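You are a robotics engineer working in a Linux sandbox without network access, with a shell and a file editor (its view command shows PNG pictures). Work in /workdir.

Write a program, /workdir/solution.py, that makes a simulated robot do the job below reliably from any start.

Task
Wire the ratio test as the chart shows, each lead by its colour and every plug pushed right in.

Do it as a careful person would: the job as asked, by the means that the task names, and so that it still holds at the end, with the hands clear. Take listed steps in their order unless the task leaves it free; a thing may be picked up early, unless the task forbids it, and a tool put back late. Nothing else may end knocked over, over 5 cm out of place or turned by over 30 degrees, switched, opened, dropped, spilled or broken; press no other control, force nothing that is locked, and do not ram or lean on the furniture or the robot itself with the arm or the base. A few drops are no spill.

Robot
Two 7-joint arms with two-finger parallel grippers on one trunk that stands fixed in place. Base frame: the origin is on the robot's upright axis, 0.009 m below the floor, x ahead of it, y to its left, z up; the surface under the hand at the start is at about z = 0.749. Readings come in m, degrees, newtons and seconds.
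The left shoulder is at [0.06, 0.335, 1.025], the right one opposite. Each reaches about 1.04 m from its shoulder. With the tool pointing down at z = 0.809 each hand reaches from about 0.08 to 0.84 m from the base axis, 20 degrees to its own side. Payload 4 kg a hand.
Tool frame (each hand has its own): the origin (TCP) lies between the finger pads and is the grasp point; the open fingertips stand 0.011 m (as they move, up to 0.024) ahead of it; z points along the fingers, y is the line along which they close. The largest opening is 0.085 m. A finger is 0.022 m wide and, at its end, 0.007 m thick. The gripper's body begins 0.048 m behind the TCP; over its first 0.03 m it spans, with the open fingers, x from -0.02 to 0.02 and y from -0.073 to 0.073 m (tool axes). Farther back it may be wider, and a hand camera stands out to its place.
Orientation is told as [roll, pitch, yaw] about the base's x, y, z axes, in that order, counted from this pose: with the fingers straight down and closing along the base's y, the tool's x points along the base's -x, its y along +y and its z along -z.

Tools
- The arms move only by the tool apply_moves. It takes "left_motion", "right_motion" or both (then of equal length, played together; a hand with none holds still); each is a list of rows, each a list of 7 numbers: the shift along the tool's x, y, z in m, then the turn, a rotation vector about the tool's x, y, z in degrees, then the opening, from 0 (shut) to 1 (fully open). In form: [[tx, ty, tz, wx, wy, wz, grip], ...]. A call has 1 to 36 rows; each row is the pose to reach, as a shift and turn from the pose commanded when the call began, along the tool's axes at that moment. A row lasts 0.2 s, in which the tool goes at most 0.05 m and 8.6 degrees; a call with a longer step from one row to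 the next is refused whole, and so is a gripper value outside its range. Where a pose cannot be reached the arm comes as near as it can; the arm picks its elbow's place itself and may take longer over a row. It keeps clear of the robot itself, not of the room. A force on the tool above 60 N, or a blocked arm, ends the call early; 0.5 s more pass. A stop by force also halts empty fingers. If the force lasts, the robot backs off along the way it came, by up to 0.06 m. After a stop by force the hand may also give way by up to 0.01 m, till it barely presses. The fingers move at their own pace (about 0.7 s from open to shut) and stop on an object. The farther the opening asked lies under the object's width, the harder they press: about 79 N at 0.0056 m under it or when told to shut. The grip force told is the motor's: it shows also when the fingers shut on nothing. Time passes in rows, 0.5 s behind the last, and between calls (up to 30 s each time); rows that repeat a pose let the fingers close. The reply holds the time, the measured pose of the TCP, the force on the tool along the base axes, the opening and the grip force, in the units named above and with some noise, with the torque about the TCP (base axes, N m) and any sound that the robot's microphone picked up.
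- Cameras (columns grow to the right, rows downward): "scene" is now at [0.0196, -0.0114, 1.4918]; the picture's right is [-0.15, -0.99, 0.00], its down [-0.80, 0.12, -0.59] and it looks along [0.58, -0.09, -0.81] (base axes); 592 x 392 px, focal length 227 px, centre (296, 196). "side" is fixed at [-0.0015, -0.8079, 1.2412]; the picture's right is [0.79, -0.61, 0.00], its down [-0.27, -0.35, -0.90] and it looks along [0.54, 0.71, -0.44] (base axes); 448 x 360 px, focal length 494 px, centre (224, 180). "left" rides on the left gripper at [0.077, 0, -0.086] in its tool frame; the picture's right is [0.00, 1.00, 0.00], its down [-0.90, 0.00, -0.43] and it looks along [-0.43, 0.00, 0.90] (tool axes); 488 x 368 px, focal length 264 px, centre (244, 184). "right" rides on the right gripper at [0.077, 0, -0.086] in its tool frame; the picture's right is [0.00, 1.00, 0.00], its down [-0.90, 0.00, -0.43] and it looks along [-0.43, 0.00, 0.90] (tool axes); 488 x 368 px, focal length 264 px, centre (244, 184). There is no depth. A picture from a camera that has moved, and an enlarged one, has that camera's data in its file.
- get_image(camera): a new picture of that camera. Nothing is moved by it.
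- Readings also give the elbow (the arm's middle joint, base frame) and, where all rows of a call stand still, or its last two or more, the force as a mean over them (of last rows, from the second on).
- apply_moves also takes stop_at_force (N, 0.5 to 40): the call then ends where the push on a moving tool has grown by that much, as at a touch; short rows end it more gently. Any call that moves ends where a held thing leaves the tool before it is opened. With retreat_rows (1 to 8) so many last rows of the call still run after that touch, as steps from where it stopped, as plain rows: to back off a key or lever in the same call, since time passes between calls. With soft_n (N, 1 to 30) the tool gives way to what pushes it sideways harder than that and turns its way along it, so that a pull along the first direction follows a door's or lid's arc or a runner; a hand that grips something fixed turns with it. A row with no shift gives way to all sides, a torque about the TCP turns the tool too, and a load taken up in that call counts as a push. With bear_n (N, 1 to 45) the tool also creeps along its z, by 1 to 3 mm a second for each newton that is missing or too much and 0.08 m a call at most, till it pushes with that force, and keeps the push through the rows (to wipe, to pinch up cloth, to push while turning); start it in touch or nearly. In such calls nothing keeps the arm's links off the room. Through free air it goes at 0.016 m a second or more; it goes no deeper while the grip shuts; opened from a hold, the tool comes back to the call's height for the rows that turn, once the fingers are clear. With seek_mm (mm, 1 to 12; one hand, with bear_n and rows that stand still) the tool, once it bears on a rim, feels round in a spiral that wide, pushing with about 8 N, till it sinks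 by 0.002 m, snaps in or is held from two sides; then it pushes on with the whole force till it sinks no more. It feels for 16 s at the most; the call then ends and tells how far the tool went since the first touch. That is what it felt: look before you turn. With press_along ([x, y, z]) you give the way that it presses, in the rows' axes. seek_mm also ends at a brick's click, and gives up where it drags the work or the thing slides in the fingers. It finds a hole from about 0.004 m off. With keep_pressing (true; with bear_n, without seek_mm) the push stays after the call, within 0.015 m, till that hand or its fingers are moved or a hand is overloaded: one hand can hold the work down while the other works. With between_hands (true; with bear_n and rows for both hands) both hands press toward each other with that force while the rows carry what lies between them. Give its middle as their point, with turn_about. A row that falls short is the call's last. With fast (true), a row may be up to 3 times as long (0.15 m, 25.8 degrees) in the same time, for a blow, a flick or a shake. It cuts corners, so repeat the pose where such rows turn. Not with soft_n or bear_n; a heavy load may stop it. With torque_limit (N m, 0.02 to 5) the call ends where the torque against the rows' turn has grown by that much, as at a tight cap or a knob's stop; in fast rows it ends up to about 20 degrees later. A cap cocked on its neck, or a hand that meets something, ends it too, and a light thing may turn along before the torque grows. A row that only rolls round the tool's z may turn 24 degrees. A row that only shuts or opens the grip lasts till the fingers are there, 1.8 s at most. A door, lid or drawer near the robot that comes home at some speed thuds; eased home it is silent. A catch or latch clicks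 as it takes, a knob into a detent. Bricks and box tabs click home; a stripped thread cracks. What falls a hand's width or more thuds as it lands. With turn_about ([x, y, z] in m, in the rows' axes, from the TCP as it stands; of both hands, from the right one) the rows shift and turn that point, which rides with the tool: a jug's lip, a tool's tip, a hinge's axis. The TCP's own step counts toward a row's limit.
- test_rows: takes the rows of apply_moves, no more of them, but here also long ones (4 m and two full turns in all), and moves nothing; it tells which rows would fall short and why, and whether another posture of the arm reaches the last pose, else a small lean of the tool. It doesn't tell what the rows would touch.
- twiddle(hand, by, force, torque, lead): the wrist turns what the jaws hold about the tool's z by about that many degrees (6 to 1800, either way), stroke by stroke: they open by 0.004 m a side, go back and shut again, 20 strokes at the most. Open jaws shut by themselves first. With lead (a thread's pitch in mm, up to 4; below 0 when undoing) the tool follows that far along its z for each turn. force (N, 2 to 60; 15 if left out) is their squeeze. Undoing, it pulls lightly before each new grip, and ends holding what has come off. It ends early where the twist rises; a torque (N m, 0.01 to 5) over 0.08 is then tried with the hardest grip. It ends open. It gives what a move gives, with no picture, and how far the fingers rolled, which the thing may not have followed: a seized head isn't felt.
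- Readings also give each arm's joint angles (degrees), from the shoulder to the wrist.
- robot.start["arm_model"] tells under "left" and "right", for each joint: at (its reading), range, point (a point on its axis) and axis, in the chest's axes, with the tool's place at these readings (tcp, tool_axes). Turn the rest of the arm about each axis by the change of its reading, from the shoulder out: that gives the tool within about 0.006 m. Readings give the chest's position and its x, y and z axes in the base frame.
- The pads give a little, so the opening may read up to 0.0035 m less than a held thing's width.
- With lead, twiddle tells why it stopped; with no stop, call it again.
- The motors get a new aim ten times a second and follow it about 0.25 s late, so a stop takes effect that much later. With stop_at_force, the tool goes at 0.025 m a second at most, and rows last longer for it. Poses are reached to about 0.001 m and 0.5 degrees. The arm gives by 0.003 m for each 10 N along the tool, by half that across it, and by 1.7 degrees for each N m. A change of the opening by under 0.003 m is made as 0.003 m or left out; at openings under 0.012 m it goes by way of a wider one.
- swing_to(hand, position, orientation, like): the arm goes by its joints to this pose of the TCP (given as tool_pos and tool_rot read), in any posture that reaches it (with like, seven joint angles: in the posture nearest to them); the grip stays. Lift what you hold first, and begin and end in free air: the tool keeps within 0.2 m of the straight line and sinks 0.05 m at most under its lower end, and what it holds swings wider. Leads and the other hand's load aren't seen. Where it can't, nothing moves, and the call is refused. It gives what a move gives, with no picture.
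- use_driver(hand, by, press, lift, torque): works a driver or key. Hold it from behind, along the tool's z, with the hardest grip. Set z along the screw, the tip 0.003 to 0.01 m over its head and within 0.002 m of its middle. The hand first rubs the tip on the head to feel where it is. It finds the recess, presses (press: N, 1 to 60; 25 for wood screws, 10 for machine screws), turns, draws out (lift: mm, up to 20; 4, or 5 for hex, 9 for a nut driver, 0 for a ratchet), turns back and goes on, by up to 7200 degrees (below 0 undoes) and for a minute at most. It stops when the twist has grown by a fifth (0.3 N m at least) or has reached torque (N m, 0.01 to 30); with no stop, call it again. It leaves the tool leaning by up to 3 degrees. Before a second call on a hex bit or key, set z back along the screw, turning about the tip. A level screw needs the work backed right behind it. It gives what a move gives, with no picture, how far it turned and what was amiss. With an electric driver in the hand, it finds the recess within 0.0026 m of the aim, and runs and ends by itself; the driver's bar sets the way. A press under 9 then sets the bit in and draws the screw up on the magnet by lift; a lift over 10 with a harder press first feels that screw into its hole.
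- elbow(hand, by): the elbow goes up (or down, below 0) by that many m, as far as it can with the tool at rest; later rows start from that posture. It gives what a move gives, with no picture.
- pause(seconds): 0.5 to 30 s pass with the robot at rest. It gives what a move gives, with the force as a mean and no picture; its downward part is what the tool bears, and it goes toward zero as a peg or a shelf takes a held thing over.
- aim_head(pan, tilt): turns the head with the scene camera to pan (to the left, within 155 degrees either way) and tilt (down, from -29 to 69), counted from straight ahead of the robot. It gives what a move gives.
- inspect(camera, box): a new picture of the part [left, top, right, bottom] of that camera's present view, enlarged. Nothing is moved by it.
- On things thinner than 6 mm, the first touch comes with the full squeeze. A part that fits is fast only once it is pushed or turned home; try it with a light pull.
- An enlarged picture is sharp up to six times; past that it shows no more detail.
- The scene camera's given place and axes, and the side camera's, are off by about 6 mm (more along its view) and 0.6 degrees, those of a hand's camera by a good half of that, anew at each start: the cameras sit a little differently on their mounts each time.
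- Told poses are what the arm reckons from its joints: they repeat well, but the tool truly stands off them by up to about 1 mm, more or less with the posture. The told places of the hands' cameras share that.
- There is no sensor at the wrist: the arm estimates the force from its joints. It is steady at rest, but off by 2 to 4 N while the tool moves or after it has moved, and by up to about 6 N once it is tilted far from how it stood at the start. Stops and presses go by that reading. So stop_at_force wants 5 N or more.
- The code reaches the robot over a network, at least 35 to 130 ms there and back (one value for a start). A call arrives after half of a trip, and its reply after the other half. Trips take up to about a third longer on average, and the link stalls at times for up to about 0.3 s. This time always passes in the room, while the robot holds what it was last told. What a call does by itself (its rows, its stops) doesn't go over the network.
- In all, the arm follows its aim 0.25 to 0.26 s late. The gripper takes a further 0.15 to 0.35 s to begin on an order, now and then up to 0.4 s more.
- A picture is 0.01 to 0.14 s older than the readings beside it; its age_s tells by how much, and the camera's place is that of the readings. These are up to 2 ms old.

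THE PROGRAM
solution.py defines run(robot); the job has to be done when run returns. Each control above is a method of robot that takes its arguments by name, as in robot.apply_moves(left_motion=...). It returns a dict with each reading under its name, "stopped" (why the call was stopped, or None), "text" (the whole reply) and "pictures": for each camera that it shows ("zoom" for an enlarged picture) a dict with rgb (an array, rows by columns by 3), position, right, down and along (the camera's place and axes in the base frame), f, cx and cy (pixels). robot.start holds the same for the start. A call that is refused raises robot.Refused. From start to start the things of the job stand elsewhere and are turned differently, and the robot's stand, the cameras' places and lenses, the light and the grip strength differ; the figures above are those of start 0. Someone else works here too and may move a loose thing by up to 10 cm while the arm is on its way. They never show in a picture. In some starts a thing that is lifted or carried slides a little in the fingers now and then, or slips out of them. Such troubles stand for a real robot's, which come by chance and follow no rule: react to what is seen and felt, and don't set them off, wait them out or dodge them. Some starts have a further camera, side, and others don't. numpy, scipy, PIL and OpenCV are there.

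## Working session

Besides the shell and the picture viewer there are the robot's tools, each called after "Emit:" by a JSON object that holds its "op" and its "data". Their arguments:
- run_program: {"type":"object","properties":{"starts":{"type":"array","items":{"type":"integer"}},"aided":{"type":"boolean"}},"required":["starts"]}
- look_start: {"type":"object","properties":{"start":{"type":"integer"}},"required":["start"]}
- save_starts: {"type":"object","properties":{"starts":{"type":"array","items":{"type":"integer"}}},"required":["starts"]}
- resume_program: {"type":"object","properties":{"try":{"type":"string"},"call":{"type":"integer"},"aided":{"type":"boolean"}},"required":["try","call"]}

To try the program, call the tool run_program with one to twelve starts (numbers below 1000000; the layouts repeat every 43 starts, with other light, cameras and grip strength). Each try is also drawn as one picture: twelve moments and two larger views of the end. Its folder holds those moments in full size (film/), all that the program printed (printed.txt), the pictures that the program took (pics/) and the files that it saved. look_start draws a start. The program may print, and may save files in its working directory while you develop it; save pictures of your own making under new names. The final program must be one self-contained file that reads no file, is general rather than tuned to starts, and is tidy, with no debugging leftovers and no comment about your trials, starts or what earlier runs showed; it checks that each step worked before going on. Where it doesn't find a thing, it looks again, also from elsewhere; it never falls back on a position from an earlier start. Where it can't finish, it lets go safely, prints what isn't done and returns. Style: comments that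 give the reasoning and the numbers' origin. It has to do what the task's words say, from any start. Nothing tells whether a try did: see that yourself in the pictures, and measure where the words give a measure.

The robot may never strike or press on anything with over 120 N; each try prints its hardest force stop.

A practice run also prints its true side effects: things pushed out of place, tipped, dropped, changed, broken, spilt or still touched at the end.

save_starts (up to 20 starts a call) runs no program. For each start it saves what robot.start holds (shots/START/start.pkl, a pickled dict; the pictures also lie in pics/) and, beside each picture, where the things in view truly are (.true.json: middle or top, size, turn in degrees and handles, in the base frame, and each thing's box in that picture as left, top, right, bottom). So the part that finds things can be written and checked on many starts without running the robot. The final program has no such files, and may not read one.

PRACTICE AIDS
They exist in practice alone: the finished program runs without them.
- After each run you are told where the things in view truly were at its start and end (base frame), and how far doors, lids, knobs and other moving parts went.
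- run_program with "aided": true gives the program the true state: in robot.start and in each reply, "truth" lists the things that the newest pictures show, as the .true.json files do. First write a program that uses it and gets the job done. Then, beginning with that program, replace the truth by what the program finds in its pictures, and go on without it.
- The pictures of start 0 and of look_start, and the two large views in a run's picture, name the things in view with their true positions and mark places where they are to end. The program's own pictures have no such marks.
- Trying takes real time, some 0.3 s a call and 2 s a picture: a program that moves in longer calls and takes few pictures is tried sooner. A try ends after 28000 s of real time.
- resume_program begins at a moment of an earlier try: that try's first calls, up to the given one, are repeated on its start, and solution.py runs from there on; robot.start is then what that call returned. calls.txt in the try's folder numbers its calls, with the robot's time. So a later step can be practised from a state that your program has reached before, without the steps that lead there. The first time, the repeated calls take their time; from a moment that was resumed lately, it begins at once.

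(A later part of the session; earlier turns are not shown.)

```bash
cd /workdir && cat src/c_arm.py
```

```text
from b_leads import *  #DEV

FULL_OPENING = 0.085
FINGERTIP = 0.0232  # ahead of the TCP, with the fingers nearly shut
PAD = 0.011         # half a finger's width
GRIP = 0.0195       # the gripped plug's axis, ahead of the TCP
CAMERA_PLACE, CAMERA_AXIS = np.array([0.077, 0, -0.086]), np.array([-0.43, 0, 0.9])  # tool axes
DOWN = np.diag([1.0, -1.0, -1.0])


def pose_at(point, heading, tilt, roll=0.0):
    """A hand's pose: where its grip point is, the side its camera is on (heading), how far
    the fingers point from straight down to that side (tilt), and its sideways lean (roll)."""
    return np.array([*point, heading, tilt, roll], float)


def shifted(pose, by):
    return pose + [*by, 0, 0, 0]


def tool_frame(pose):
    """TCP and tool axes (as columns) of a pose."""
    axes = Rotation.from_euler("ZXY", [pose[3], pose[5], -pose[4]], degrees=True).as_matrix() @ DOWN
    return pose[:3] - GRIP * axes[:, 2], axes


def looking_at(target, heading, tilt, distance):
    """The pose in which the hand's camera has the target on its axis, that far off."""
    tcp, axes = tool_frame(pose_at([0, 0, 0], heading, tilt))
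    return pose_at(target - tcp - axes @ (CAMERA_PLACE + distance * CAMERA_AXIS), heading, tilt)


def between(poses, step, turn):
    """Poses along the straight legs that join these, at most `step` m and `turn` degrees apart."""
    for a, b in zip(poses, poses[1:]):
        angle = 1.1 * max(length((b - a)[3:]), abs(b[3] - a[3]) + 0.5 * abs(b[4] - a[4]))
        count = max(1, int(np.ceil(max((length((b - a)[:3]) + GRIP * np.radians(angle)) / step, angle / turn))))
        yield from np.linspace(a, b, count + 1)[1:]


class Trouble(Exception):
    """A step didn't work."""


class Arm:
    """Kinematics of one arm, to foresee the postures that a way would lead it through."""

    def __init__(self, start, side):
        model, chest = start["arm_model"][side], np.array(start["chest position"])
        self.zero, self.limits = np.radians(model["at"]), np.radians(model["range"])
        self.points, self.tcp = np.array(model["point"]) + chest, np.array(model["tcp"]) + chest
        self.axes = np.array([np.array(axis) / length(axis) for axis in model["axis"]])
        self.tool = Rotation.from_matrix(np.array(model["tool_axes"]).T).as_matrix()

    def forward(self, joints):
        """TCP, tool axes, and each joint's place and axis."""
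        turns = Rotation.from_rotvec(self.axes * (joints - self.zero)[:, None]).as_matrix()
        turn, shift, points, axes = np.eye(3), np.zeros(3), [], []
        for point, axis, own in zip(self.points, self.axes, turns):
            points.append(turn @ point + shift)
            axes.append(turn @ axis)
            turn = turn @ own
            shift = points[-1] - turn @ point
        return turn @ self.tcp + shift, turn @ self.tool, np.array(points), np.array(axes)

    def solve(self, pose, joints, rounds):
        """Joints for a pose by least joint motion, as the robot picks them; their places;
        and how far the tool was still off in the last round."""
        tcp, tool = tool_frame(pose)
        for _ in range(rounds):
            at, turned, points, axes = self.forward(joints)
            miss = np.r_[tcp - at, cv2.Rodrigues(tool @ turned.T)[0].ravel()]
            jacobian = np.hstack([np.cross(axes, at - points), axes]).T
            change = jacobian.T @ np.linalg.solve(jacobian @ jacobian.T + 1e-4 * np.eye(6), miss)
            joints = joints + change / max(1.0, np.abs(change).max() / 0.4)
        return joints, points, length(miss[:3])

    def strain(self, joints, poses):
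        """How awkward a way is, and the joints at its end. 0 is easy; from 1 on a joint is at
        its limit, the arm is stretched out, or the forearm is at the robot's columns or the bench."""
        worst = 0.0
        for pose in between(poses, 0.06, 14):
            joints, points, miss = self.solve(pose, joints, 3)
            room = np.minimum(joints - self.limits[:, 0], self.limits[:, 1] - joints).min()
            forearm = np.linspace(points[3], points[5], 4)
            mast = np.linalg.norm(forearm[:, :2], axis=1).min()
            column = length(np.abs(points[5, :2]) - np.abs(self.points[0, :2]))
            worst = max(worst, (17 - np.degrees(room)) / 15, (0.2 - mast) / 0.06,
                        (0.19 - column) / 0.05, (1.0 - points[3, 2]) / 0.08,
                        (45 - np.degrees(joints[3])) / 25, miss / 0.004)
            if worst > 2:
                return 2.0, joints
        return worst, joints

    def postures(self, poses):
        """Postures to begin this way in, with the elbow in, up or out and the wrist bent
        either way, as far as they are easy: (strain, joints at its start, joints at its end)."""
        inward = -np.sign(self.points[0, 1]) * heading_of(poses[0][:3] - self.points[0])
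        for swivel in (-50, 0, 50):
            joints = self.solve(poses[0], np.radians([inward + swivel, 35, swivel, 100, 0, 40, 0]), 25)[0]
            for start in (joints, joints * [1, 1, 1, 1, 1, -1, 1] + np.radians([0, 0, 0, 0, 180, 0, 180])):
                start = np.radians(wrap(np.degrees(start)))
                strain, end = self.strain(start, [poses[0], *poses])
                if strain < 0.7:
                    yield strain, start, end

    def bring(self, joints, point):
        """The posture next to this one that has the grip point there, however the tool is turned."""
        low, high = np.minimum(self.limits[:, 0] + 0.3, joints), np.maximum(self.limits[:, 1] - 0.3, joints)
        for _ in range(20):
            tcp, tool, points, axes = self.forward(joints)
            at = tcp + GRIP * tool[:, 2]
            jacobian = np.cross(axes, at - points).T
            for _ in range(2):  # the second time without the joints that would pass their bounds
                change = jacobian.T @ np.linalg.solve(jacobian @ jacobian.T + 2e-3 * np.eye(3), point - at)
                change /= max(1.0, np.abs(change).max() / 0.2)
                jacobian = jacobian * ((joints + change > low) & (joints + change < high))
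            joints = np.clip(joints + change, low, high)
        return joints


class Hand:
    """One hand: where it is, its camera, and its moves in base coordinates."""

    def __init__(self, robot, side):
        self.robot, self.side, self.reading = robot, side, robot.start
        self.arm, self.camera = Arm(robot.start, side), Camera(robot, side)
        self.opening, self.heading, self.snapped = FULL_OPENING, 0.0, False
        out = 1 if side == "left" else -1
        # At rest the hand is outside the head's view of the bench and the other arm's way,
        # with every joint near the middle of its range.
        self.rest = pose_at([0.40, 0.62 * out, 1.05], 20 * out, 10)
        self.rest_joints = self.arm.solve(self.rest, np.radians([-40, 10, 0, 90, 0, 65, 20]), 30)[0]
        self.notice(robot.start)
        self.camera.attach(*self.frame())

    def told(self, name):
        return np.array(self.reading[f"{self.side}_{name}"])

    def notice(self, reply):
        self.reading = reply
        self.snapped |= "snap" in reply.get("text", "")
        self.camera.carrier = self.frame()
        return reply

    def frame(self):
        turn = Rotation.from_euler("xyz", self.told("tool_rot"), degrees=True).as_matrix()
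        return self.told("tool_pos"), turn @ np.diag([-1.0, 1.0, -1.0])

    def pose(self):
        tcp, axes = self.frame()
        heading, roll, tilt = Rotation.from_matrix(axes @ DOWN).as_euler("ZXY", degrees=True)
        return pose_at(tcp + GRIP * axes[:, 2], self.heading + wrap(heading - self.heading), -tilt, roll)

    def joints(self):
        return np.radians(self.told("joint angles"))

    def send(self, poses, aim=None, **options):
        """One call through these poses. Rows count from the pose that was last commanded:
        `aim` while the arm is loaded, else the one it has."""
        start = self.pose()
        tcp, axes = tool_frame(start if aim is None else aim)
        rows = []
        for pose in poses:
            goal, turned = tool_frame(pose)
            turn = Rotation.from_matrix(axes.T @ turned).as_rotvec(degrees=True)
            rows.append([float(v) for v in (*axes.T @ (goal - tcp), *turn, self.opening / FULL_OPENING)])
        reply = self.notice(self.robot.apply_moves(**{f"{self.side}_motion": rows}, **options))
        # Headings count whole turns, so that of the row where the hand ended is kept.
        now = self.pose()
        self.heading = min([start, *poses], key=lambda p: length((p - now)[:3]) + abs(wrap(p[3] - now[3])) / 300)[3]
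        log("  mv", self.side[0], len(rows), poses[-1].round(3), "err", ((self.pose() - poses[-1]) * [1e3, 1e3, 1e3, 1, 1, 1]).round(1), "F", self.told("ft_force"), self.told("opening"), self.told("joint angles").round().astype(int), (reply["stopped"] or "")[:90], reply.get("heard", ""), reply["time_s"])  #LOG
        return reply["stopped"]

    def go(self, *poses, step=0.04, **options):
        """Through free air, by way of these poses."""
        way = list(between([self.pose(), *poses], step, 8.0))
        for first in range(0, len(way), 36):
            part = way[first:first + 36]
            stopped = self.send(part, **options)
            if stopped or length((self.pose() - part[-1])[:3]) > 0.009:
                raise Trouble(stopped or f"the {self.side} hand didn't get where it should")

    def creep(self, pose):
        """Slowly to a pose near things; anything in the way is a Trouble."""
        self.go(pose, step=0.005, stop_at_force=8)

    def feel(self, depth, force, step=0.002):
        """Slowly down till the push has grown by `force`; whether it has within that depth."""
        start = self.pose()
        rows = np.linspace(start, shifted(start, -depth * UP), min(36, int(np.ceil(depth / step))) + 1)
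        return bool(self.send(rows[1:], stop_at_force=force))

    def press(self, calm, floor, limit):
        """Pushes down, 4 to 10 N harder with each step, till a snap is heard and the push has
        built up again, or up to `limit`, or down to the height `floor`; then takes the load off.
        The arm gives way aslant, which would cock the plug, so each step also takes back the
        sideways force (against the reading `calm`, at the arm's 0.2 mm a newton) and the lean."""
        start = aim = self.pose()
        for _ in range(18):
            push, pose = self.told("ft_force") - calm, self.pose()
            if push[2] > (10 if self.snapped else limit) or pose[2] < floor:
                break
            goal = aim + [*0.0002 * push[:2], -0.006, *(start - pose)[3:]]
            if self.send([(aim + goal) / 2, goal], aim):
                return
            aim = goal
        self.send(np.linspace(aim, self.pose(), 6)[1:], aim)

    def fingers(self, opening, sink=0.0):
        self.opening = opening
        self.send([shifted(self.pose(), -sink * UP)] * 4)
        return self.width()

    def width(self):
        return float(self.told("opening"))

    def swing(self, joints):
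        tcp, axes = self.arm.forward(joints)[:2]
        angles = Rotation.from_matrix(axes @ np.diag([-1.0, 1.0, -1.0])).as_euler("xyz", degrees=True)
        reply = self.notice(self.robot.swing_to(hand=self.side, position=tcp.tolist(), orientation=angles.tolist(),
                                                like=np.degrees(joints).tolist()))
        log("  swing", self.side[0], self.pose().round(2), np.degrees(joints).round().astype(int), "off", np.degrees(np.abs(self.joints() - joints).max()).round(), "F", self.told("ft_force"), self.told("opening"), reply["stopped"] or "", reply["time_s"])  #LOG
        if reply["stopped"]:
            raise Trouble(reply["stopped"])

    def glide(self, poses, posture):
        """By way of these poses' places to the last pose, and there into this posture. Rows can't
        choose the posture and one long swing would stray, so it goes in short swings."""
        start, width, points = self.joints(), self.width(), np.array([self.pose(), *poses])[:, :3]
        legs = np.linalg.norm(np.diff(points, axis=0), axis=1) + 0.02
        corners = np.column_stack([points, np.r_[0, np.cumsum(legs)] / legs.sum()])
        turn = np.degrees(np.abs(posture - start).max())
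        for a, b, leg in zip(corners, corners[1:], legs):
            count = int(np.ceil(max(leg / 0.25, turn * (b[3] - a[3]) / 35)))
            for station in np.linspace(a, b, count + 1)[1:]:
                try:
                    self.swing(self.arm.bring(start + station[3] * (posture - start), station[:3]))
                except self.robot.Refused as refusal:
                    log("   NOTE refused")  #LOG
                    if station[3] > 0.999:
                        raise Trouble(str(refusal)) from refusal
                if self.width() < width - 0.003:
                    raise Trouble("the plug slid out of the pads")
        self.heading = poses[-1][3]

    def park(self, *by_way_of):
        self.glide([*by_way_of, self.rest], self.rest_joints)


class Camera:
    """One camera, with its mounting error once that is measured."""

    def __init__(self, robot, name):
        self.robot, self.name, self.mount = robot, name, np.zeros(6)
        self.whole = robot.start["pictures"][name]
        self.carrier = self.carrier_then = (np.zeros(3), np.eye(3))

    def attach(self, origin, axes):
        """Notes where the hand that carries the camera stood for the last whole picture."""
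        self.carrier_then = (origin, axes)

    def take(self):
        self.whole = self.robot.get_image(camera=self.name)["pictures"][self.name]
        self.attach(*self.carrier)
        return Picture(self.whole, self.mount)

    def view(self):
        """The camera as it stands now, without taking a picture."""
        turn = self.carrier[1] @ self.carrier_then[1].T
        data = dict(self.whole, **{axis: turn @ self.whole[axis] for axis in ("right", "down", "along")})
        data["position"] = self.carrier[0] + turn @ (self.whole["position"] - self.carrier_then[0])
        return Picture(data, self.mount)

    def enlarge(self, pixel, times):
        size = np.array(self.whole["rgb"].shape[1::-1])
        part = (size / times).round()
        corner = np.clip(pixel - part / 2, 0, size - part).round()
        box = [int(v) for v in (*corner, *corner + part)]
        return Picture(self.robot.inspect(camera=self.name, box=box)["pictures"]["zoom"], self.mount)

    def zoom(self, point, times):
        return self.enlarge(self.view().project(point), times)

    def cover(self, points, focal):
        """Enlarged pictures of that focal length (px) which together show all these points.
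        They overlap by more than a socket's width."""
        view = self.view()
        size = np.array(view.rgb.shape[1::-1])
        pixels = np.clip(view.project(points), 0, size)
        low, high, part = pixels.min(axis=0), pixels.max(axis=0), size * view.f / focal
        overlap = 0.04 * view.f
        counts = np.ceil((high - low - overlap) / (part - overlap)).astype(int)
        middles = [np.linspace(a + p / 2, b - p / 2, n) if n > 1 else [(a + b) / 2]
                   for a, b, p, n in zip(low, high, part, counts)]
        return [self.enlarge(np.array(m), focal / view.f) for m in itertools.product(*middles)]


def gripper_gap(pose, points):
    """Least distance of these points from the nearly shut gripper; below 0 inside it."""
    tcp, axes = tool_frame(pose)
    x, y, z = ((points - tcp) @ axes).T
    behind = FINGERTIP - z

    def block(first, last, low, high, half):
        return np.max([first - behind, behind - last, low - x, x - high, abs(y) - half], axis=0).min()
    # The fingers' linkage spreads from the pads toward the knuckles.
    thick = np.interp(behind, [0.035, 0.047, 0.08, 0.09], [PAD, 0.02, 0.02, 0.032])
    wide = np.interp(behind, [0, 0.035, 0.047, 0.091], [0.016, 0.023, 0.039, 0.064])
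    return float(min(block(0, 0.125, -thick, thick, wide),
                     block(0.110, 0.33, -0.045, 0.045, 0.045),   # wrist
                     block(0.095, 0.14, 0.030, 0.105, 0.018),    # camera
                     block(0.130, 0.18, -0.070, 0.0, 0.025)))    # connector


def fingertips(pose, opening):
    """Points on the ends of both fingers, with half a millimetre to spare."""
    tcp, axes = tool_frame(pose)
    across = opening / 2 + np.linspace(-0.0005, 0.0075, 5)
    points = itertools.product(np.linspace(-PAD, PAD, 9), [*across, *-across], [FINGERTIP])
    return tcp + np.array(list(points)) @ axes.T
```

```bash
cd /workdir && cat src/d_bench.py src/e_grip.py
```

```text
from c_arm import *  #DEV

SOCKETS = ("STANDARD S1", "STANDARD S2", "COMPARATOR NK", "COMPARATOR NL", "COMPARATOR XK",
           "COMPARATOR XL", "BURDEN OUT", "BURDEN IN", "UNDER TEST S1", "UNDER TEST S2")
SOCKET_IS_RED = [True, False, True, False, True, False, False, True, True, False]
PITCH = 0.040
# Per instrument: its sockets, and at that pitch its width, its reach in front of and behind
# the sockets, and the height of its panel (m).
INSTRUMENTS = (((0, 1), 0.115, 0.035, 0.081, 0.075), ((2, 3, 4, 5), 0.198, 0.032, 0.092, 0.066),
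               ((6, 7), 0.095, 0.033, 0.082, 0.066), ((8, 9), 0.105, 0.035, 0.081, 0.075))


def print_pattern(pictures, sheet):
    """What is printed on a panel at the sheet's height, free of light and cast."""
    pattern = np.zeros(sheet.shape, np.float32)
    for picture in pictures:
        drawn, seen = sheet.draw(picture, picture.rgb[..., 1])
        logs = np.log(drawn + 15)
        fine, coarse = (cv2.GaussianBlur(logs, (0, 0), blur / sheet.cell) for blur in (0.0012, 0.004))
        pattern[seen] = np.clip(fine - coarse, -0.2, 0.2)[seen]
    return pattern


class Instrument:
    """One of the four boxes. Its origin is the middle of its sockets; it heads away from the robot."""

    def __init__(self, spec, places, scale, pictures):
        self.numbers = spec[0]
        self.width, self.front, self.back, self.height = np.array(spec[1:]) * scale
        own = places[list(self.numbers)]
        self.origin, self.heading = own.mean(axis=0), heading_of(own[0] - own[-1]) - 90
        self.offsets = dict(zip(self.numbers, (own - self.origin) @ level(self.heading + 90)))
        self.pattern = print_pattern(pictures, self.panel(self.origin, self.heading, 0))

    def at(self, back, left, up=0.0):
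        return self.origin + back * level(self.heading) + left * level(self.heading + 90) + up * UP

    def corners(self, up):
        return np.array([self.at(back, side * self.width / 2, up) for back, side in
                         ((-self.front, 1), (-self.front, -1), (self.back, -1), (self.back, 1))])

    def shell(self):
        """Points on the box's rim and top, for the gripper to keep clear of."""
        top = self.corners(0.0)
        rim = [np.linspace(a, b, int(length(b - a) / 0.008)) for a, b in zip(top, np.roll(top, 1, axis=0))]
        face = np.linspace(np.linspace(top[0], top[1], 7), np.linspace(top[3], top[2], 7), 5).reshape(-1, 3)
        return np.vstack([*rim, face, face - 0.035 * UP])

    def panel(self, origin, heading, margin):
        return Sheet(origin + (self.back - self.front) / 2 * level(heading), heading,
                     self.front + self.back - 0.016 + 2 * margin, self.width - 0.016 + 2 * margin, 0.001)

    def match(self, pictures, origin, heading, reach):
        """Best fit of the panel's print within `reach` of there: (score, origin, heading)."""
        sheet = self.panel(origin, heading, reach)
        scores = cv2.matchTemplate(print_pattern(pictures, sheet), self.pattern, cv2.TM_CCORR)
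        best = np.array(np.unravel_index(scores.argmax(), scores.shape))
        shift = (best - (np.array(scores.shape) - 1) / 2) * sheet.cell @ sheet.axes
        return float(scores.max() / np.square(self.pattern).sum()), origin + shift, heading

    def shows_empty(self, number, pictures):
        """Whether the socket looks as it did before any plug was in. The likeness is over 0.95
        then, and under 0.8 with a plug of any colour in it."""
        sheet = self.panel(self.origin, self.heading, 0)
        row, column = sheet.cells(self.at(0.004, self.offsets[number])).round().astype(int)
        window = np.s_[row - 13:row + 14, column - 13:column + 14]
        return np.corrcoef(print_pattern(pictures, sheet)[window].ravel(), self.pattern[window].ravel())[0, 1] > 0.9

    def follow(self, pictures):
        """Finds the box again by its panel's print; tells how far its sockets have moved."""
        def best(origin, heading, turns, reach):
            return max((self.match(pictures, origin, heading + t, reach) for t in turns), key=lambda m: m[0])
        found = here = self.match(pictures, self.origin, self.heading, 0.0)
        if here[0] < 0.75:
            found = best(self.origin, self.heading, range(-4, 5), 0.008)
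        if found[0] < 0.5:
            found = best(self.origin, self.heading, range(-42, 43, 3), 0.12)
            found = best(*found[1:], np.arange(-2, 2.1, 0.5), 0.004)
        log("   follow", self.numbers, round(here[0], 2), round(found[0], 2), ((found[1] - self.origin) * 1e3).round(1), round(found[2] - self.heading, 1))  #LOG
        if found[0] < max(0.3, here[0] + 0.08):
            return 0.0
        before = self.corners(0)
        _, self.origin, self.heading = found
        return float(np.linalg.norm(self.corners(0) - before, axis=1)[:2].max())


def adjust(sights, places, cameras):
    """Fits the sockets' places and the cameras' mounts to all sights of the sockets, each
    (camera, picture data, socket numbers, pixels). The mounts are held toward zero by their
    told errors: 6 mm and 0.6 degrees for the head, about half of that for the hands."""
    spread = np.concatenate([np.repeat([0.006, 0.0105], 3) * (1 if c.name == "scene" else 0.5) for c in cameras])

    def unpack(x):
        return x[:places.size].reshape(-1, 3), dict(zip(cameras, x[places.size:].reshape(-1, 6)))

    def misses(x):
        points, mounts = unpack(x)
        seen = [(Picture(data, mounts[camera]).project(points[numbers]) - pixels).ravel() / 0.4
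                for camera, data, numbers, pixels in sights]
        flat = [np.diff(points[list(spec[0]), 2]) / 0.0002 for spec in INSTRUMENTS]
        return np.concatenate([*seen, *flat, x[places.size:] / spread])

    fit = optimize.least_squares(misses, np.r_[places.ravel(), 0 * spread], x_scale=0.001)
    fit = optimize.least_squares(misses, fit.x, x_scale=0.001, loss="cauchy", f_scale=3.0)
    points, mounts = unpack(fit.x)
    for camera in cameras:
        camera.mount = mounts[camera]
        log(" mount", camera.name, (camera.mount[:3] * 1e3).round(1), np.degrees(camera.mount[3:]).round(2))  #LOG
    log(" rms px", (0.4 * np.sqrt(np.mean(fit.fun ** 2))).round(2), (0.4 * np.abs(fit.fun).max()).round(2), [len(s[2]) for s in sights])  #LOG
    return points, 0.4 * np.abs(fit.fun).max()


class Bench:
    """What is known of the bench: the instruments, the height of the mat, and the leads on it."""

    def __init__(self, robot, hands):
        self.robot, self.hands, self.head = robot, hands, Camera(robot, "scene")
        self.seated = {}  # socket number: colour of the plug that is home in it

    def aim(self, pan, tilt):
        self.robot.aim_head(pan=float(pan), tilt=float(np.clip(tilt, -29, 69)))
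        self.head.take()

    def sockets_from_head(self, sheet):
        """The ten sockets from left to right, at the sheet's height, and the pictures."""
        corners = sheet.point(list(itertools.product(*((0, n) for n in sheet.shape))))
        pictures, discs = self.head.cover(corners, 950), []
        for picture in pictures:
            for place, is_red in find_discs(picture, sheet):
                if all(length(place - other) > 0.01 for other, _ in discs):
                    discs.append((place, is_red))
        pairs = [(a, b) for a, b in itertools.permutations(discs, 2)
                 if a[1] != b[1] and a[0][1] > b[0][1] and abs(length(a[0] - b[0]) / PITCH - 1) < 0.18]
        row = [disc for pair in sorted(pairs, key=lambda pair: -pair[0][0][1]) for disc in pair]
        if [is_red for _, is_red in row] != SOCKET_IS_RED:
            raise Trouble("the ten sockets aren't all in view")
        return np.array([place for place, _ in row]), pictures

    @staticmethod
    def sight(camera, picture, places):
        """Where this picture shows the sockets. Those of one colour are 8 cm apart or more, so
        a disc within 3.5 cm of a socket's rough place is that socket."""
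        low, high = places.min(axis=0), places.max(axis=0)
        sheet = Sheet((low + high) / 2, 0, *(high - low)[:2] + 0.1, 0.001)
        numbers, pixels = [], []
        for place, is_red in find_discs(picture, sheet):
            away = np.linalg.norm(places - place, axis=1) + (np.array(SOCKET_IS_RED) != is_red)
            if away.min() < 0.035 and length(place - picture.position) < 0.0014 * picture.f:
                numbers.append(int(away.argmin()))
                pixels.append(picture.project(disc_centre(picture, place)[0]))
        return camera, picture.data, numbers, np.reshape(pixels, (-1, 2))

    def sight_by_hand(self, hand, target, turn, tilt, places):
        """The sockets as this hand's camera sees them from 24 cm off the target; nothing
        where the arm has no easy posture for that."""
        for less in (0, 15, 30):
            pose = looking_at(target, self.heading + turn, tilt - less, 0.24)
            postures = [start for _, start, _ in hand.arm.postures([pose])]
            if postures:
                hand.glide([shifted((hand.pose() + pose) / 2, 0.04 * UP), pose],
                           min(postures, key=lambda posture: length(posture - hand.joints())))
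                hand.go(hand.pose())  # lets the arm settle: the picture is older than its reading
                return [self.sight(hand.camera, hand.camera.take(), places)]
        return []

    def survey(self):
        """Finds the sockets roughly by the head, then exactly, and with them the cameras'
        mounts, from views of both hands at different turns and tilts."""
        # The sheet's height is a first guess only: a bench with low boxes on it.
        places, _ = self.sockets_from_head(Sheet([0.62, 0, 0.81], 0, 0.5, 1.15, 0.001))
        self.middle = places.mean(axis=0)
        self.heading = heading_of(places[:4].mean(axis=0) - places[6:].mean(axis=0)) - 90
        self.aim(heading_of(self.middle) / 2 + self.heading / 2, 55)
        sights = []
        for hand, out in zip(self.hands, (1, -1)):
            row = places[::out]  # from this hand's end
            for first, last, turn, tilt in ((0, 3, 50, 25), (0, 3, 0, 45), (5, 9, -15, 60), (2, 6, -55, 30), (0, 2, -50, 40)):
                sights += self.sight_by_hand(hand, row[first:last].mean(axis=0), turn * out, tilt, places)
            hand.park(shifted(hand.pose(), 0.06 * UP))
        pictures = self.head.cover(self.field(), 900)
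        sights += [self.sight(self.head, picture, places) for picture in pictures]
        counts = np.bincount([n for sight in sights if sight[0] is not self.head for n in sight[2]], minlength=10)
        places, worst = adjust(sights, places, [self.head, *(hand.camera for hand in self.hands)])
        if counts.min() < 2 or worst > 4:
            raise Trouble("the views of the sockets don't agree")
        pictures = [Picture(picture.data, self.head.mount) for picture in pictures]
        self.scale = np.mean(np.linalg.norm(places[::2] - places[1::2], axis=1)) / PITCH
        self.instruments = [Instrument(spec, places, self.scale, pictures) for spec in INSTRUMENTS]
        self.z = float(np.mean([box.origin[2] - box.height for box in self.instruments]))
        log(" scale", self.scale, "z", self.z, [(b.origin.round(4).tolist(), round(b.heading, 1)) for b in self.instruments], counts)  #LOG

    def field(self):
        """Corners of the part of the bench that holds the instruments and the leads."""
        ahead, left = level(self.heading), level(self.heading + 90)
        return np.array([self.middle + back * ahead + side * half * left + up * UP
                         for back, half, up in ((0.11, 0.42, 0.0), (-0.31, 0.46, -0.07)) for side in (1, -1)])

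    def floor_sheet(self, cell):
        middle = self.middle - 0.15 * level(self.heading)
        return Sheet([*middle[:2], self.z + PLUG_RADIUS], self.heading, 0.5, 1.05, cell)

    def box_of(self, number):
        return next(box for box in self.instruments if number in box.numbers)

    def socket(self, number):
        box = self.box_of(number)
        return box.at(0, box.offsets[number])

    def obstacles(self):
        """Points on everything rigid that the gripper has to keep clear of."""
        plugs = [self.socket(number) + PLUG_RADIUS * level(angle) + up * UP for number in self.seated
                 for angle in range(0, 360, 45) for up in (0.01, 0.03)]
        return np.vstack([*(box.shell() for box in self.instruments), *plugs])

    def labels(self, pictures, sheet):
        """Colour labels of the bench top on this sheet; the instruments count as unseen."""
        merged = np.full(sheet.shape, UNSEEN, np.uint8)
        for picture in pictures:
            free = np.ones(sheet.shape, np.uint8)
            for box in self.instruments:
                corners = np.vstack([box.corners(0), box.corners(-box.height)]) - picture.position
                shadow = picture.position + corners * (sheet.middle[2] - picture.position[2]) / corners[:, 2:]
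                cv2.fillConvexPoly(free, cv2.convexHull(np.int32(sheet.cells(shadow)[:, ::-1].round())), 0)
            labels = label_colours(picture, sheet, cv2.erode(free, disc(0.005, sheet)) > 0)
            merged = np.where(labels != UNSEEN, labels, merged)
        return merged

    def look(self):
        """A new look from the head, with the hands at rest."""
        self.pictures = self.head.cover(self.field(), 900)
        for box in self.instruments:
            box.follow(self.pictures)
        self.sheet = self.floor_sheet(0.001)
        self.map = self.labels(self.pictures, self.sheet)
        mat = cv2.morphologyEx(np.uint8(self.map == MAT), cv2.MORPH_OPEN, disc(0.015, self.sheet))
        mat = cv2.morphologyEx(mat, cv2.MORPH_CLOSE, disc(0.021, self.sheet))  # across the leads
        patches = ndimage.label(mat)[0]
        mat = np.uint8(patches == 1 + np.bincount(patches.ravel())[1:].argmax())
        hull = cv2.fillConvexPoly(np.zeros_like(mat), cv2.convexHull(cv2.findNonZero(mat)), 1)
        self.top = cv2.erode(hull, disc(0.007, self.sheet)) > 0
        self.map[~self.top] = UNSEEN
        for number in list(self.seated):
            if self.box_of(number).shows_empty(number, self.pictures):
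                log("   NOTE unseated", number)  #LOG
                del self.seated[number]
        dump("map", self.map)  #LOG
from d_bench import *  #DEV

# A plug is picked with the camera on its cord's side and the fingers leaning 15 degrees toward
# the pin. Turned upright, it is then held from the front, with the wrist clear above the
# panels and the camera looking down past the plug at the pin and the socket.
PICK_TILT = -15.0
FIRM = 0.0035  # least bite with which a plug keeps its place under a hard push


class Grip(NamedTuple):
    """A way to take a piece: the hand's pose when its fingers touch down, how far toward the
    pin from the usual place it holds, and what speaks against it."""
    pose: np.ndarray
    slide: float
    cost: float


def opening_for(piece):
    """2 mm of room on each side of a plug; for a cord, the least that is taken up directly."""
    return 0.0165 if piece.is_plug else 0.0125


def bite(pose, piece, mat_z):
    """How far the fingertips reach past the axis of a piece that lies on the mat."""
    tcp, axes = tool_frame(pose)
    axis = piece.place + np.linspace(TAIL, SHOULDER, 30)[:, None] * level(piece.heading)
    axis[:, 2] = mat_z + (PLUG_RADIUS if piece.is_plug else CORD_RADIUS)
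    x, _, z = ((axis - tcp) @ axes).T
    return float((FINGERTIP - z)[abs(x) <= PAD].max(initial=-1))


def best_grip(piece, labels, sheet, bench, gap, in_reach):
    """The grip with which the fingers get deepest beside this piece, past whatever else lies
    there, `gap` clear of the boxes and `in_reach`; or None."""
    local = Sheet(piece.place, piece.heading, 0.1, 0.08, 0.001)
    around = ndimage.map_coordinates(labels, np.moveaxis(sheet.cells(local.points()), -1, 0), order=0, cval=MAT)
    on_axis = abs(np.arange(local.shape[1]) - local.half[1]) * local.cell < opening_for(piece) / 2 + 0.001
    around[(around == piece.colour) & on_axis] = MAT
    heights, obstacles = bench.z + heights_of(around, local), bench.obstacles()
    obstacles = obstacles[np.argsort(np.linalg.norm(obstacles - piece.place, axis=1))[:400]]
    # (turn from the piece's heading, tilt, slide); the upright ones only serve to lay it elsewhere.
    ways = [(turn, 0.0, slide) for turn in (180, 0) for slide in ((0.003, 0.015, -0.009) if piece.is_plug else (0,))]
    ways += [(180, PICK_TILT, slide) for slide in (0.0, 0.003, -0.003) if piece.is_plug]
    rolls = [roll for roll in sorted(range(-24, 25, 4), key=abs) if piece.is_plug or abs(roll) <= 8]
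    grips = []
    for turn, tilt, slide in ways:
        for roll in rolls:
            pose = pose_at(piece.place + slide * level(piece.heading), piece.heading + turn, tilt, roll)
            tips = fingertips(pose, opening_for(piece))
            pose[2] += bench.z - tips[:, 2].min()
            if gripper_gap(pose, obstacles) > gap:
                tips = fingertips(pose, opening_for(piece))
                lift = (local.sample(heights, tips) - tips[:, 2]).max()
                pose[2] += lift
                depth = bite(pose, piece, bench.z)
                cost = 1000 * lift + abs(roll) / 5 + 60 * abs(slide) + 4 * (tilt != PICK_TILT or depth < FIRM)
                if depth > -0.0005:
                    grips.append(Grip(pose, slide, cost + 2 * (tilt == PICK_TILT and depth < FIRM)))
                break
    return next((grip for grip in sorted(grips, key=lambda grip: grip.cost) if in_reach(grip.pose)), None)


def find_pin(picture, expected):
    """The gold pin in an enlarged picture of the held plug, where it points straight down:
    the pixel of its tip, and the row where the plug's body begins to hide it."""
    red, green, blue = np.moveaxis(cv2.GaussianBlur(np.float32(picture.rgb), (0, 0), 1.2) + 1, -1, 0)
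    # Green over blue, free of cast and shade: about 0.3 on the pin, under 0.1 on its mirror image
    # in the panel, none on the print, the discs or the fingers.
    blue *= np.median(green / blue)
    gold = np.clip(((green - blue) / (green + blue + 40) - 0.05) / 0.13, 0, 1)
    gold *= np.clip((green / red - 0.35) / 0.15, 0, 1)  # not a red plug
    gold = ndimage.grey_closing(gold, (1, 21))  # down its middle the pin mirrors the socket's disc
    half = round(PIN_RADIUS * picture.f / length(expected - picture.position))
    core, side = cv2.blur(gold, (2 * half - 7, 1)), cv2.blur(gold, (7, 1))
    left, right = np.roll(side, half + 6, axis=1), np.roll(side, -half - 6, axis=1)
    # The tip is where a bar that is no wider than the pin ends; a yellow plug or cord is wider.
    bar = cv2.blur(core - 0.35 * (left + right) - 0.3 * np.maximum(left, right), (1, half))
    ending = np.roll(bar, half // 2, axis=0) - 0.5 * np.roll(cv2.blur(core, (1, 5)), -4, axis=0)
    u, v = picture.project(expected).round().astype(int)
    window = np.zeros(gold.shape, bool)
    window[max(v - 8 * half, 2 * half):v + 8 * half, max(u - half, 0):u + half] = True
    row, column = np.unravel_index((ending * window).argmax(), gold.shape)
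    if ending[row, column] < 0.3:
        return None
    on = (core - np.minimum(left, right))[:, column] > 0.4 * core[row - half // 2, column]
    runs = ndimage.label(ndimage.binary_closing(on, np.ones(5)))[0]
    rows = np.flatnonzero(on & (runs == runs[row - half // 2]))
    if not half / 2 < len(rows) < 7 * half:
        return None
    end = gold[rows[-1] - half:rows[-1], column - half - 4:column + half + 5].mean(axis=0)
    middle = column + np.average(np.arange(-half - 4, half + 5), weights=end)
    log("   pin", round(float(ending[row, column]), 2), int(u), int(v), round(middle, 1), rows[-1], rows[0])  #LOG
    mark(picture, [(middle, rows[-1]), (middle, rows[0])])  #LOG
    return np.array([middle, rows[-1] + 0.5]), rows[0] - 0.5


def find_ring(picture, near, scale, is_red):
    """The bright metal ring of a red or a black socket within 7 mm of `near`, or None."""
    sheet = Sheet(near, 0, 0.026, 0.026, 0.0002)
    red, green, _ = cv2.split(np.log(sheet.draw(picture, cv2.GaussianBlur(picture.rgb, (0, 0), 1))[0] + 15))
    redness = np.median(ring_means(red - green, sheet.cell, 0.004, 0.006, 12), axis=0)
    hole, ring, rim = (ring_means(green, sheet.cell, a * scale, b * scale, 12)
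                       for a, b in ((0.0015, 0.0021), (0.0025, 0.003), (0.0035, 0.0045)))
    score = np.sort(ring - np.maximum(hole, rim), axis=0)[2:8].mean(axis=0)
    score[(np.linalg.norm(sheet.points() - near, axis=-1) > 0.007) | ((redness > 0.35) != is_red)] = 0
    log("   ring", score.max().round(2))  #LOG
    if score.max() < 0.15:
        return None
    return sheet.point(ndimage.center_of_mass(np.clip(score - 0.7 * score.max(), 0, None)))


class Held:
    """How a plug sits in the fingers. The pads keep it in the tool's x-z plane, where it can
    slide along itself, lie deeper or shallower, and turn."""

    def __init__(self, hand, scale, slide, depth):
        self.hand, self.scale = hand, scale
        self.state, self.aside = np.array([slide, depth, 0.0]), 0.0

    def local(self, along, across=0.0, state=None):
        """A point of the plug from the TCP in tool axes; `across` counts away from the hand."""
        slide, depth, turn = self.state if state is None else state
        angle = np.radians(turn - PICK_TILT)
        axis, normal = np.array([-np.cos(angle), 0, np.sin(angle)]), np.array([np.sin(angle), 0, np.cos(angle)])
        return [0, self.aside, GRIP] + (along * self.scale + slide) * axis + (across * self.scale + depth) * normal

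    def tip(self):
        tcp, axes = self.hand.frame()
        return tcp + axes @ self.local(TIP)

    def upright(self, tip, heading):
        """The hand's pose that has the plug point straight down with its tip there."""
        pose = pose_at([0, 0, 0], heading, 90 + PICK_TILT - np.clip(self.state[2], -6, 18))
        tcp, axes = tool_frame(pose)
        return shifted(pose, tip - tcp - axes @ self.local(TIP))

    def assume_tipped(self):
        """The body hides the pin of a plug that was picked with its tail held up by the cord.
        That takes a turn of about 16 degrees, and its tip lay on the mat then."""
        if self.state[2] == 0:
            self.state += [0, PLUG_RADIUS - PIN_RADIUS - TIP * np.sin(np.radians(16)), 16]

    def measure(self, picture, touch):
        """Updates the plug's place from a close picture; tells whether the pin shows in it. The
        length of pin that shows gives the turn, and then the tip's row the slide. `touch` is the
        hand's frame when the tip last stood on a panel, and that panel's height; it adds the depth."""
        seen = find_pin(picture, self.tip())
        tcp, axes = self.hand.frame()
        size = length(self.tip() - picture.position) / picture.f

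        def misses(state):
            def row(along, across):
                return picture.project(tcp + axes @ self.local(along, across, state))[1]
            out = list((state - self.state) / [0.0015, 0.0008, 5.0])
            if seen is not None:
                out += [(row(TIP - 0.0005, -0.0013) - seen[0][1]) * size / 0.0001,
                        (row(SHOULDER, -PLUG_RADIUS) - seen[1]) * size / 0.0003]
            if touch is not None:
                tcp_then, axes_then, panel = touch
                out.append(((tcp_then + axes_then @ self.local(TIP, 0, state))[2] - panel) / 0.0001)
            return out
        self.state = optimize.least_squares(misses, self.state, x_scale=[0.001, 0.001, 1]).x
        if seen is not None:
            self.aside += (seen[0][0] - picture.project(self.tip())[0]) * size
        log("   held", (self.state * [1e3, 1e3, 1]).round(1), round(self.aside * 1e3, 1), np.round(misses(self.state)[3:], 1))  #LOG
        if self.hand.width() < 0.008 or np.any(np.abs(self.state) > [0.009, 0.011, 28]):
            raise Trouble("the plug has slid too far in the fingers")
        return seen is not None
```

```bash
cd /workdir && cat src/b_leads.py; cat hv.py; python3 hv.py 1 6:-1 7:-1
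```

```text
from a_geo import *  #DEV

COLOURS = ("red", "black", "yellow", "blue", "white")
RED, BLACK, YELLOW, BLUE, WHITE, MAT, UNSEEN = range(7)

# Plug, measured along its axis from the place where it is gripped (m).
TIP, SHOULDER, TAIL, NECK = 0.034, 0.018, -0.011, -0.022
PIN_RADIUS, PLUG_RADIUS, CORD_RADIUS = 0.002, 0.0062, 0.0023


class Piece(NamedTuple):
    """A plug or a stretch of cord that lies somewhere. A plug heads where its pin points."""
    colour: int
    place: np.ndarray
    heading: float
    score: float
    is_plug: bool


def chroma(rgb):
    """Log ratios of red and of blue to green: the same in light and in shade."""
    logs = np.log(rgb + 6.0)
    return logs[..., [0, 2]] - logs[..., [1]]


def mat_colour(rgb):
    """The bench mat's colour among these pixels: that of those near the greenest in hue."""
    hues = chroma(rgb)
    greenest = np.median(hues[hues.sum(axis=1) <= np.percentile(hues.sum(axis=1), 20)], axis=0)
    away = np.linalg.norm(hues - greenest, axis=1)
    return np.median(rgb[away < 0.2 + away.min()], axis=0)


def label_colours(picture, sheet, wanted):
    """The sheet's cells labelled as a lead's colour, MAT or UNSEEN. Light and cast differ from
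    picture to picture and from place to place, so each cell is compared with the mat round it."""
    drawn, seen = sheet.draw(picture, cv2.GaussianBlur(np.float32(picture.rgb), (0, 0), 0.7))
    seen &= wanted
    labels = np.full(sheet.shape, UNSEEN, np.uint8)
    if seen.sum() < 200:
        return labels

    def spread(image):
        return cv2.GaussianBlur(np.float32(image), (0, 0), 0.007 / sheet.cell)
    logs, usual = np.log(drawn + 6), mat_colour(drawn[seen][::5])
    greenness = np.clip(-chroma(usual).mean(), 0.22, 0.45)
    is_mat = seen & (np.linalg.norm(chroma(drawn) - chroma(usual), axis=-1) < 0.4 * greenness)
    for _ in range(2):
        mat = (spread(logs * is_mat[..., None]) + 1e-3 * np.log(usual + 6)) / (spread(is_mat)[..., None] + 1e-3)
        red, green, blue = np.moveaxis(logs - mat, -1, 0)
        greyer = (red + blue) / 2 - green
        is_grey, is_red = greyer > 0.65 * greenness, (red - green > 0.7) & (red - blue > 0.55)
        # Each limit lies about half way between the mat and the palest look of that colour.
        labels[:] = MAT
        labels[(green - greyer < -0.65) | is_grey] = BLACK
        labels[(red > 0.5) & (blue > 0.38) & (green > 0.2)] = WHITE
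        labels[ndimage.binary_dilation(is_red, iterations=2)] = MAT  # red and green blur to grey
        labels[(blue - green > 0.35) & (blue - red > 0.3)] = BLUE
        labels[is_red] = RED
        labels[(red - blue > 0.5) & (green - blue > 0.3 * (red - blue))] = YELLOW
        is_mat = ndimage.binary_erosion(seen & (labels == MAT), iterations=2)
    # Blur widens a bright lead; its true edge is where its contrast has fallen to about half.
    contrast = np.float32(np.linalg.norm(drawn + 6 - np.exp(mat), axis=-1))
    labels[(labels != BLACK) & (contrast < 0.4 * cv2.dilate(contrast, disc(0.003, sheet)))] = MAT
    labels[~seen] = UNSEEN
    return labels


def disc(diameter, sheet):
    size = 2 * round(diameter / sheet.cell / 2 - 0.5) + 1
    return cv2.getStructuringElement(cv2.MORPH_ELLIPSE, (size, size))


def distances(mask, sheet):
    """For each cell, how far the mask reaches round it."""
    return cv2.distanceTransform(np.uint8(mask), cv2.DIST_L2, 5) * sheet.cell


def heights_of(labels, sheet):
    """How high the things on the mat stand: what is thin is a cord, what is thick a plug."""
    heights = np.zeros(sheet.shape, np.float32)
    for colour, (width, radius) in itertools.product(range(MAT), ((0.003, CORD_RADIUS), (0.009, PLUG_RADIUS))):
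        mask = cv2.morphologyEx(np.uint8(labels == colour), cv2.MORPH_OPEN, disc(width, sheet))
        heights = np.maximum(heights, np.float32(2 * radius) * mask)
    return heights


def plug_patches():
    """Points (along, across) on a lying plug: the two halves of its body, its two flanks,
    the room beside and beyond the pin, the pin, and the cord's root."""
    def patch(along, across):
        return np.array(list(itertools.product(np.linspace(*along), across)))
    body, pin = (TAIL + 0.001, SHOULDER - 0.001, 14), (SHOULDER + 0.002, TIP - 0.002, 7)
    return [patch(body, (0.0015, 0.0035, 0.005)), patch(body, (-0.0015, -0.0035, -0.005)),
            patch(body, (-0.0105, -0.0085, 0.0085, 0.0105)),
            np.vstack([patch((SHOULDER + 0.0022, SHOULDER + 0.007, 4), (-0.005, -0.004, 0.004, 0.005)),
                       patch((TAIL - 0.006, TAIL - 0.002, 3), (-0.0055, 0.0055))]),
            patch(pin, (-0.0008, 0.0008)), patch((TIP + 0.003, TIP + 0.009, 4), (-0.001, 0.001)),
            patch((NECK - 0.008, TAIL - 0.002, 9), (-0.001, 0.001))]


def find_plugs(labels, sheet, colour, allowed):
    """Plugs of this colour lying on the sheet, the surest first."""
    def soft(mask):
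        return cv2.GaussianBlur(np.float32(mask), (0, 0), 0.001 / sheet.cell)
    highlight = disc(0.007 if colour == BLACK else 0.003, sheet)
    mask = cv2.morphologyEx(np.uint8(labels == colour), cv2.MORPH_CLOSE, highlight)
    own, gold = soft(mask), soft(labels == YELLOW) * 0.7 + soft(labels < MAT) * 0.3
    patches = plug_patches()
    points, ends = np.vstack(patches), np.cumsum([len(p) for p in patches])

    def fit(poses):
        angle = np.radians(poses[:, 2:])
        x = poses[:, :1] + points[:, 0] * np.cos(angle) - points[:, 1] * np.sin(angle)
        y = poses[:, 1:2] + points[:, 0] * np.sin(angle) + points[:, 1] * np.cos(angle)
        places = np.split(np.dstack([x, y, 0 * x]), ends[:-1], axis=1)
        left, right, flanks, corners, pin, beyond, root = (
            sheet.sample(gold if k == 4 else own, p).mean(axis=1) for k, p in enumerate(places))
        return (left * right - 0.6 * flanks - 0.9 * corners + 0.3 * pin - 0.3 * beyond + 0.3 * root) / 1.5

    def around(pose, shifts, turns):
        return pose + np.array(list(itertools.product(shifts, shifts, turns)))

    thick = cv2.GaussianBlur(np.float32(mask), (0, 0), 0.005 / sheet.cell)
    middles = [cell for cell in peaks(thick * allowed, 0.45, 0.005 / sheet.cell) if thick[tuple(cell)] < 0.93]
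    found = []
    for cell in middles[:30]:
        poses = around(np.r_[sheet.point(cell)[:2], 0], np.linspace(-0.01, 0.01, 9), range(0, 360, 12))
        for shift, turn in ((0.003, 8), (0.001, 2.5)):
            poses = around(poses[fit(poses).argmax()], np.linspace(-shift, shift, 7), np.linspace(-turn, turn, 7))
        scores = fit(poses)
        x, y, heading = poses[scores.argmax()]
        found.append(Piece(colour, np.array([x, y, sheet.middle[2]]), wrap(heading), float(scores.max()), True))
    plugs = []
    for plug in sorted(found, key=lambda plug: -plug.score):
        if plug.score > 0.35 and all(length(plug.place - other.place) > 0.02 for other in plugs):
            plugs.append(plug)
    return plugs


def find_cords(labels, sheet, colour, allowed):
    """Straight stretches of this colour's cord on the sheet, about a centimetre apart."""
    cells = np.argwhere((labels == colour) & allowed)
    points, cords = sheet.point(cells), []
    for point in points[np.unique(cells // round(0.012 / sheet.cell), axis=0, return_index=True)[1]]:
        near = points[np.linalg.norm(points - point, axis=1) < 0.014]
        if len(near) * sheet.cell ** 2 > 60e-6:  # half of what 28 mm of cord cover
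            spreads, axes = np.linalg.eigh(np.cov(near[:, :2].T))
            if spreads[0] < 0.0022 ** 2 and spreads[1] > 0.007 ** 2:
                cords.append(Piece(colour, near.mean(axis=0), heading_of(axes[:, 1]), 1.0, False))
    return cords
from dv import *
from a_geo import *
# hv.py cols start:pic,... : head look that ended with this picture (rectified at table level) 
ims=[]
for a in sys.argv[2:]:
    s,sel=a.split(':'); P=pics(s)
    for i in eval('['+sel+']'):
        if i<0: i=len(P)+i
        if P[i]['camera']!='scene': im=cv2.resize(marked(s)[i]['rgb'],(530,400)); ims.append(np.pad(im,((0,0),(35,35),(0,0)))); continue
        m=re.findall(r'\(\[([-\d., ]+)\]',[l for l in open(rundir(s)+'/log.txt') if ' scale ' in l][0]); o=np.array([eval(x) for x in m])
        hd=heading_of(o[0]-o[3])-90; sh=Sheet((o[0]+o[3])/2-0.03*level(hd)-0.07*UP,hd,0.56,0.84,0.0014); im=np.zeros((*sh.shape,3),np.uint8); j=i
        while P[j] and P[j]['camera']=='scene' and P[j]['f']>600 and j>i-6:
            d,seen=sh.draw(Picture(P[j],np.zeros(6))); im[seen]=d[seen]; j-=1
        im=im[:400,:600].copy(); cv2.putText(im,f'{s}:{i}',(5,22),0,0.7,(255,255,0),2); ims.append(im)
save('a',mont(ims,int(sys.argv[1])))
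```

View /workdir/v/a.png

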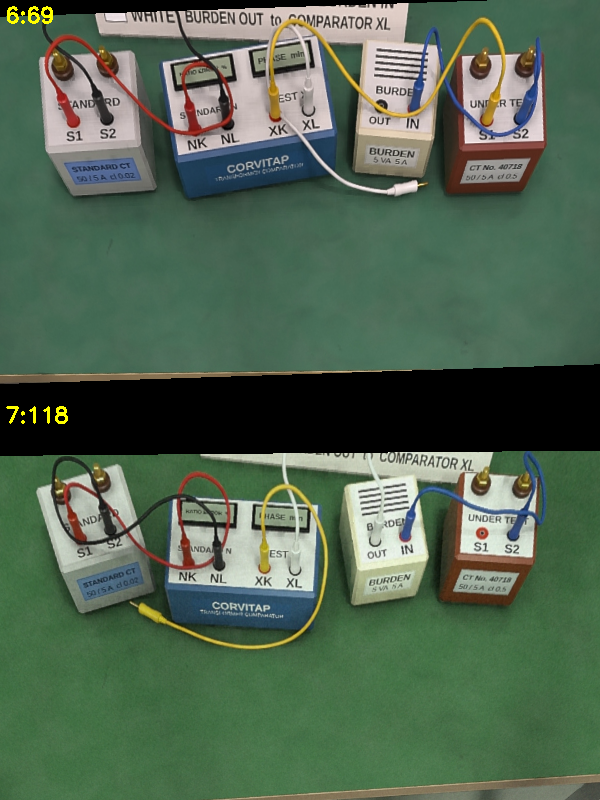

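```bash
cd /workdir && python3 sm.py 6:7:12 7:12:16 11:11:14 | cut -c1-210; python3 hv.py 2 11:108,118,128,138 9:63,64
```

```text
== 017_start6 10
7 351|54 white 5 l 1.6 [0.54 0.27] [268 -15 8.] 4 n[0 -1] -1 0.87 t-0.9/125 h[0,3,-2] @0.4 h[0,3,-2] sunk 8.0 home 16.8!
8 391|59 yellow 4 l 1.0 [0.51 0.26] [271 -15 0.] 4 n[0 -2] -1 0.9 t-0.3/129 h[-2,3,-3] @1.2 h[-1,3,-3] sunk 10.4 home 15.9!
9 431|64 yellow 8 r -21.1 [0.53 -0.2] [75 -15 -4.] -4 n[1 1] 2 0.8 t-1.0/122 h[-2,3,-2] @0.9 h[-2,4,-3] sunk 10.6 home 16.9!
== 017_start7 15
12 471|97 yellow 4 r 2.0 [0.58 -0.21] [92 -15 0.] 20 n[0 1] 1 0.89 t0.3/117 h[-2,3,-4] @1.3 h[0,4,-4] sunk 4.6 home 16.3!
13 513|104 blue 9 Hr 8.0 [0.49 -0.1] [100 -15 0.] 4 n[0 1] 0 0.89 t-0.2/117 hoist [ 0.61 -0.4 ] h[1,2,-5] @1.1 h[2,2,-5] sunk 4.8 home 15.8!
14 562|111 blue 7 r -17.8 [0.6 -0.19] [322 0 0.] 16 n[2 -0] 1 0.91 t-0.8/117 h[0,4,-3] @0.5 h[1,4,-2] sunk 4.9 home 16.4!
== 017_start11 23
11 498|96 yellow 8 r 2.4 [0.46 -0.23] [15 -15 0.] 35 n[2 -0] -2 0.78 t-0.0/124 lay [-0.02 0.03 0. ]
12 520|101 yellow 8 r 9.5 [0.55 -0.31] [115 0 -16.] 35 n[-2 4] 2 0.9 t-1.0/12 h[-1,4,-3] @0.2 h[0,4,-3] sunk 7.2 home 16.9!
13 561|108 yellow None r -13.0 [0.5 -0.19] [42 0 0.] False !!it isn't where it seemed to 
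```

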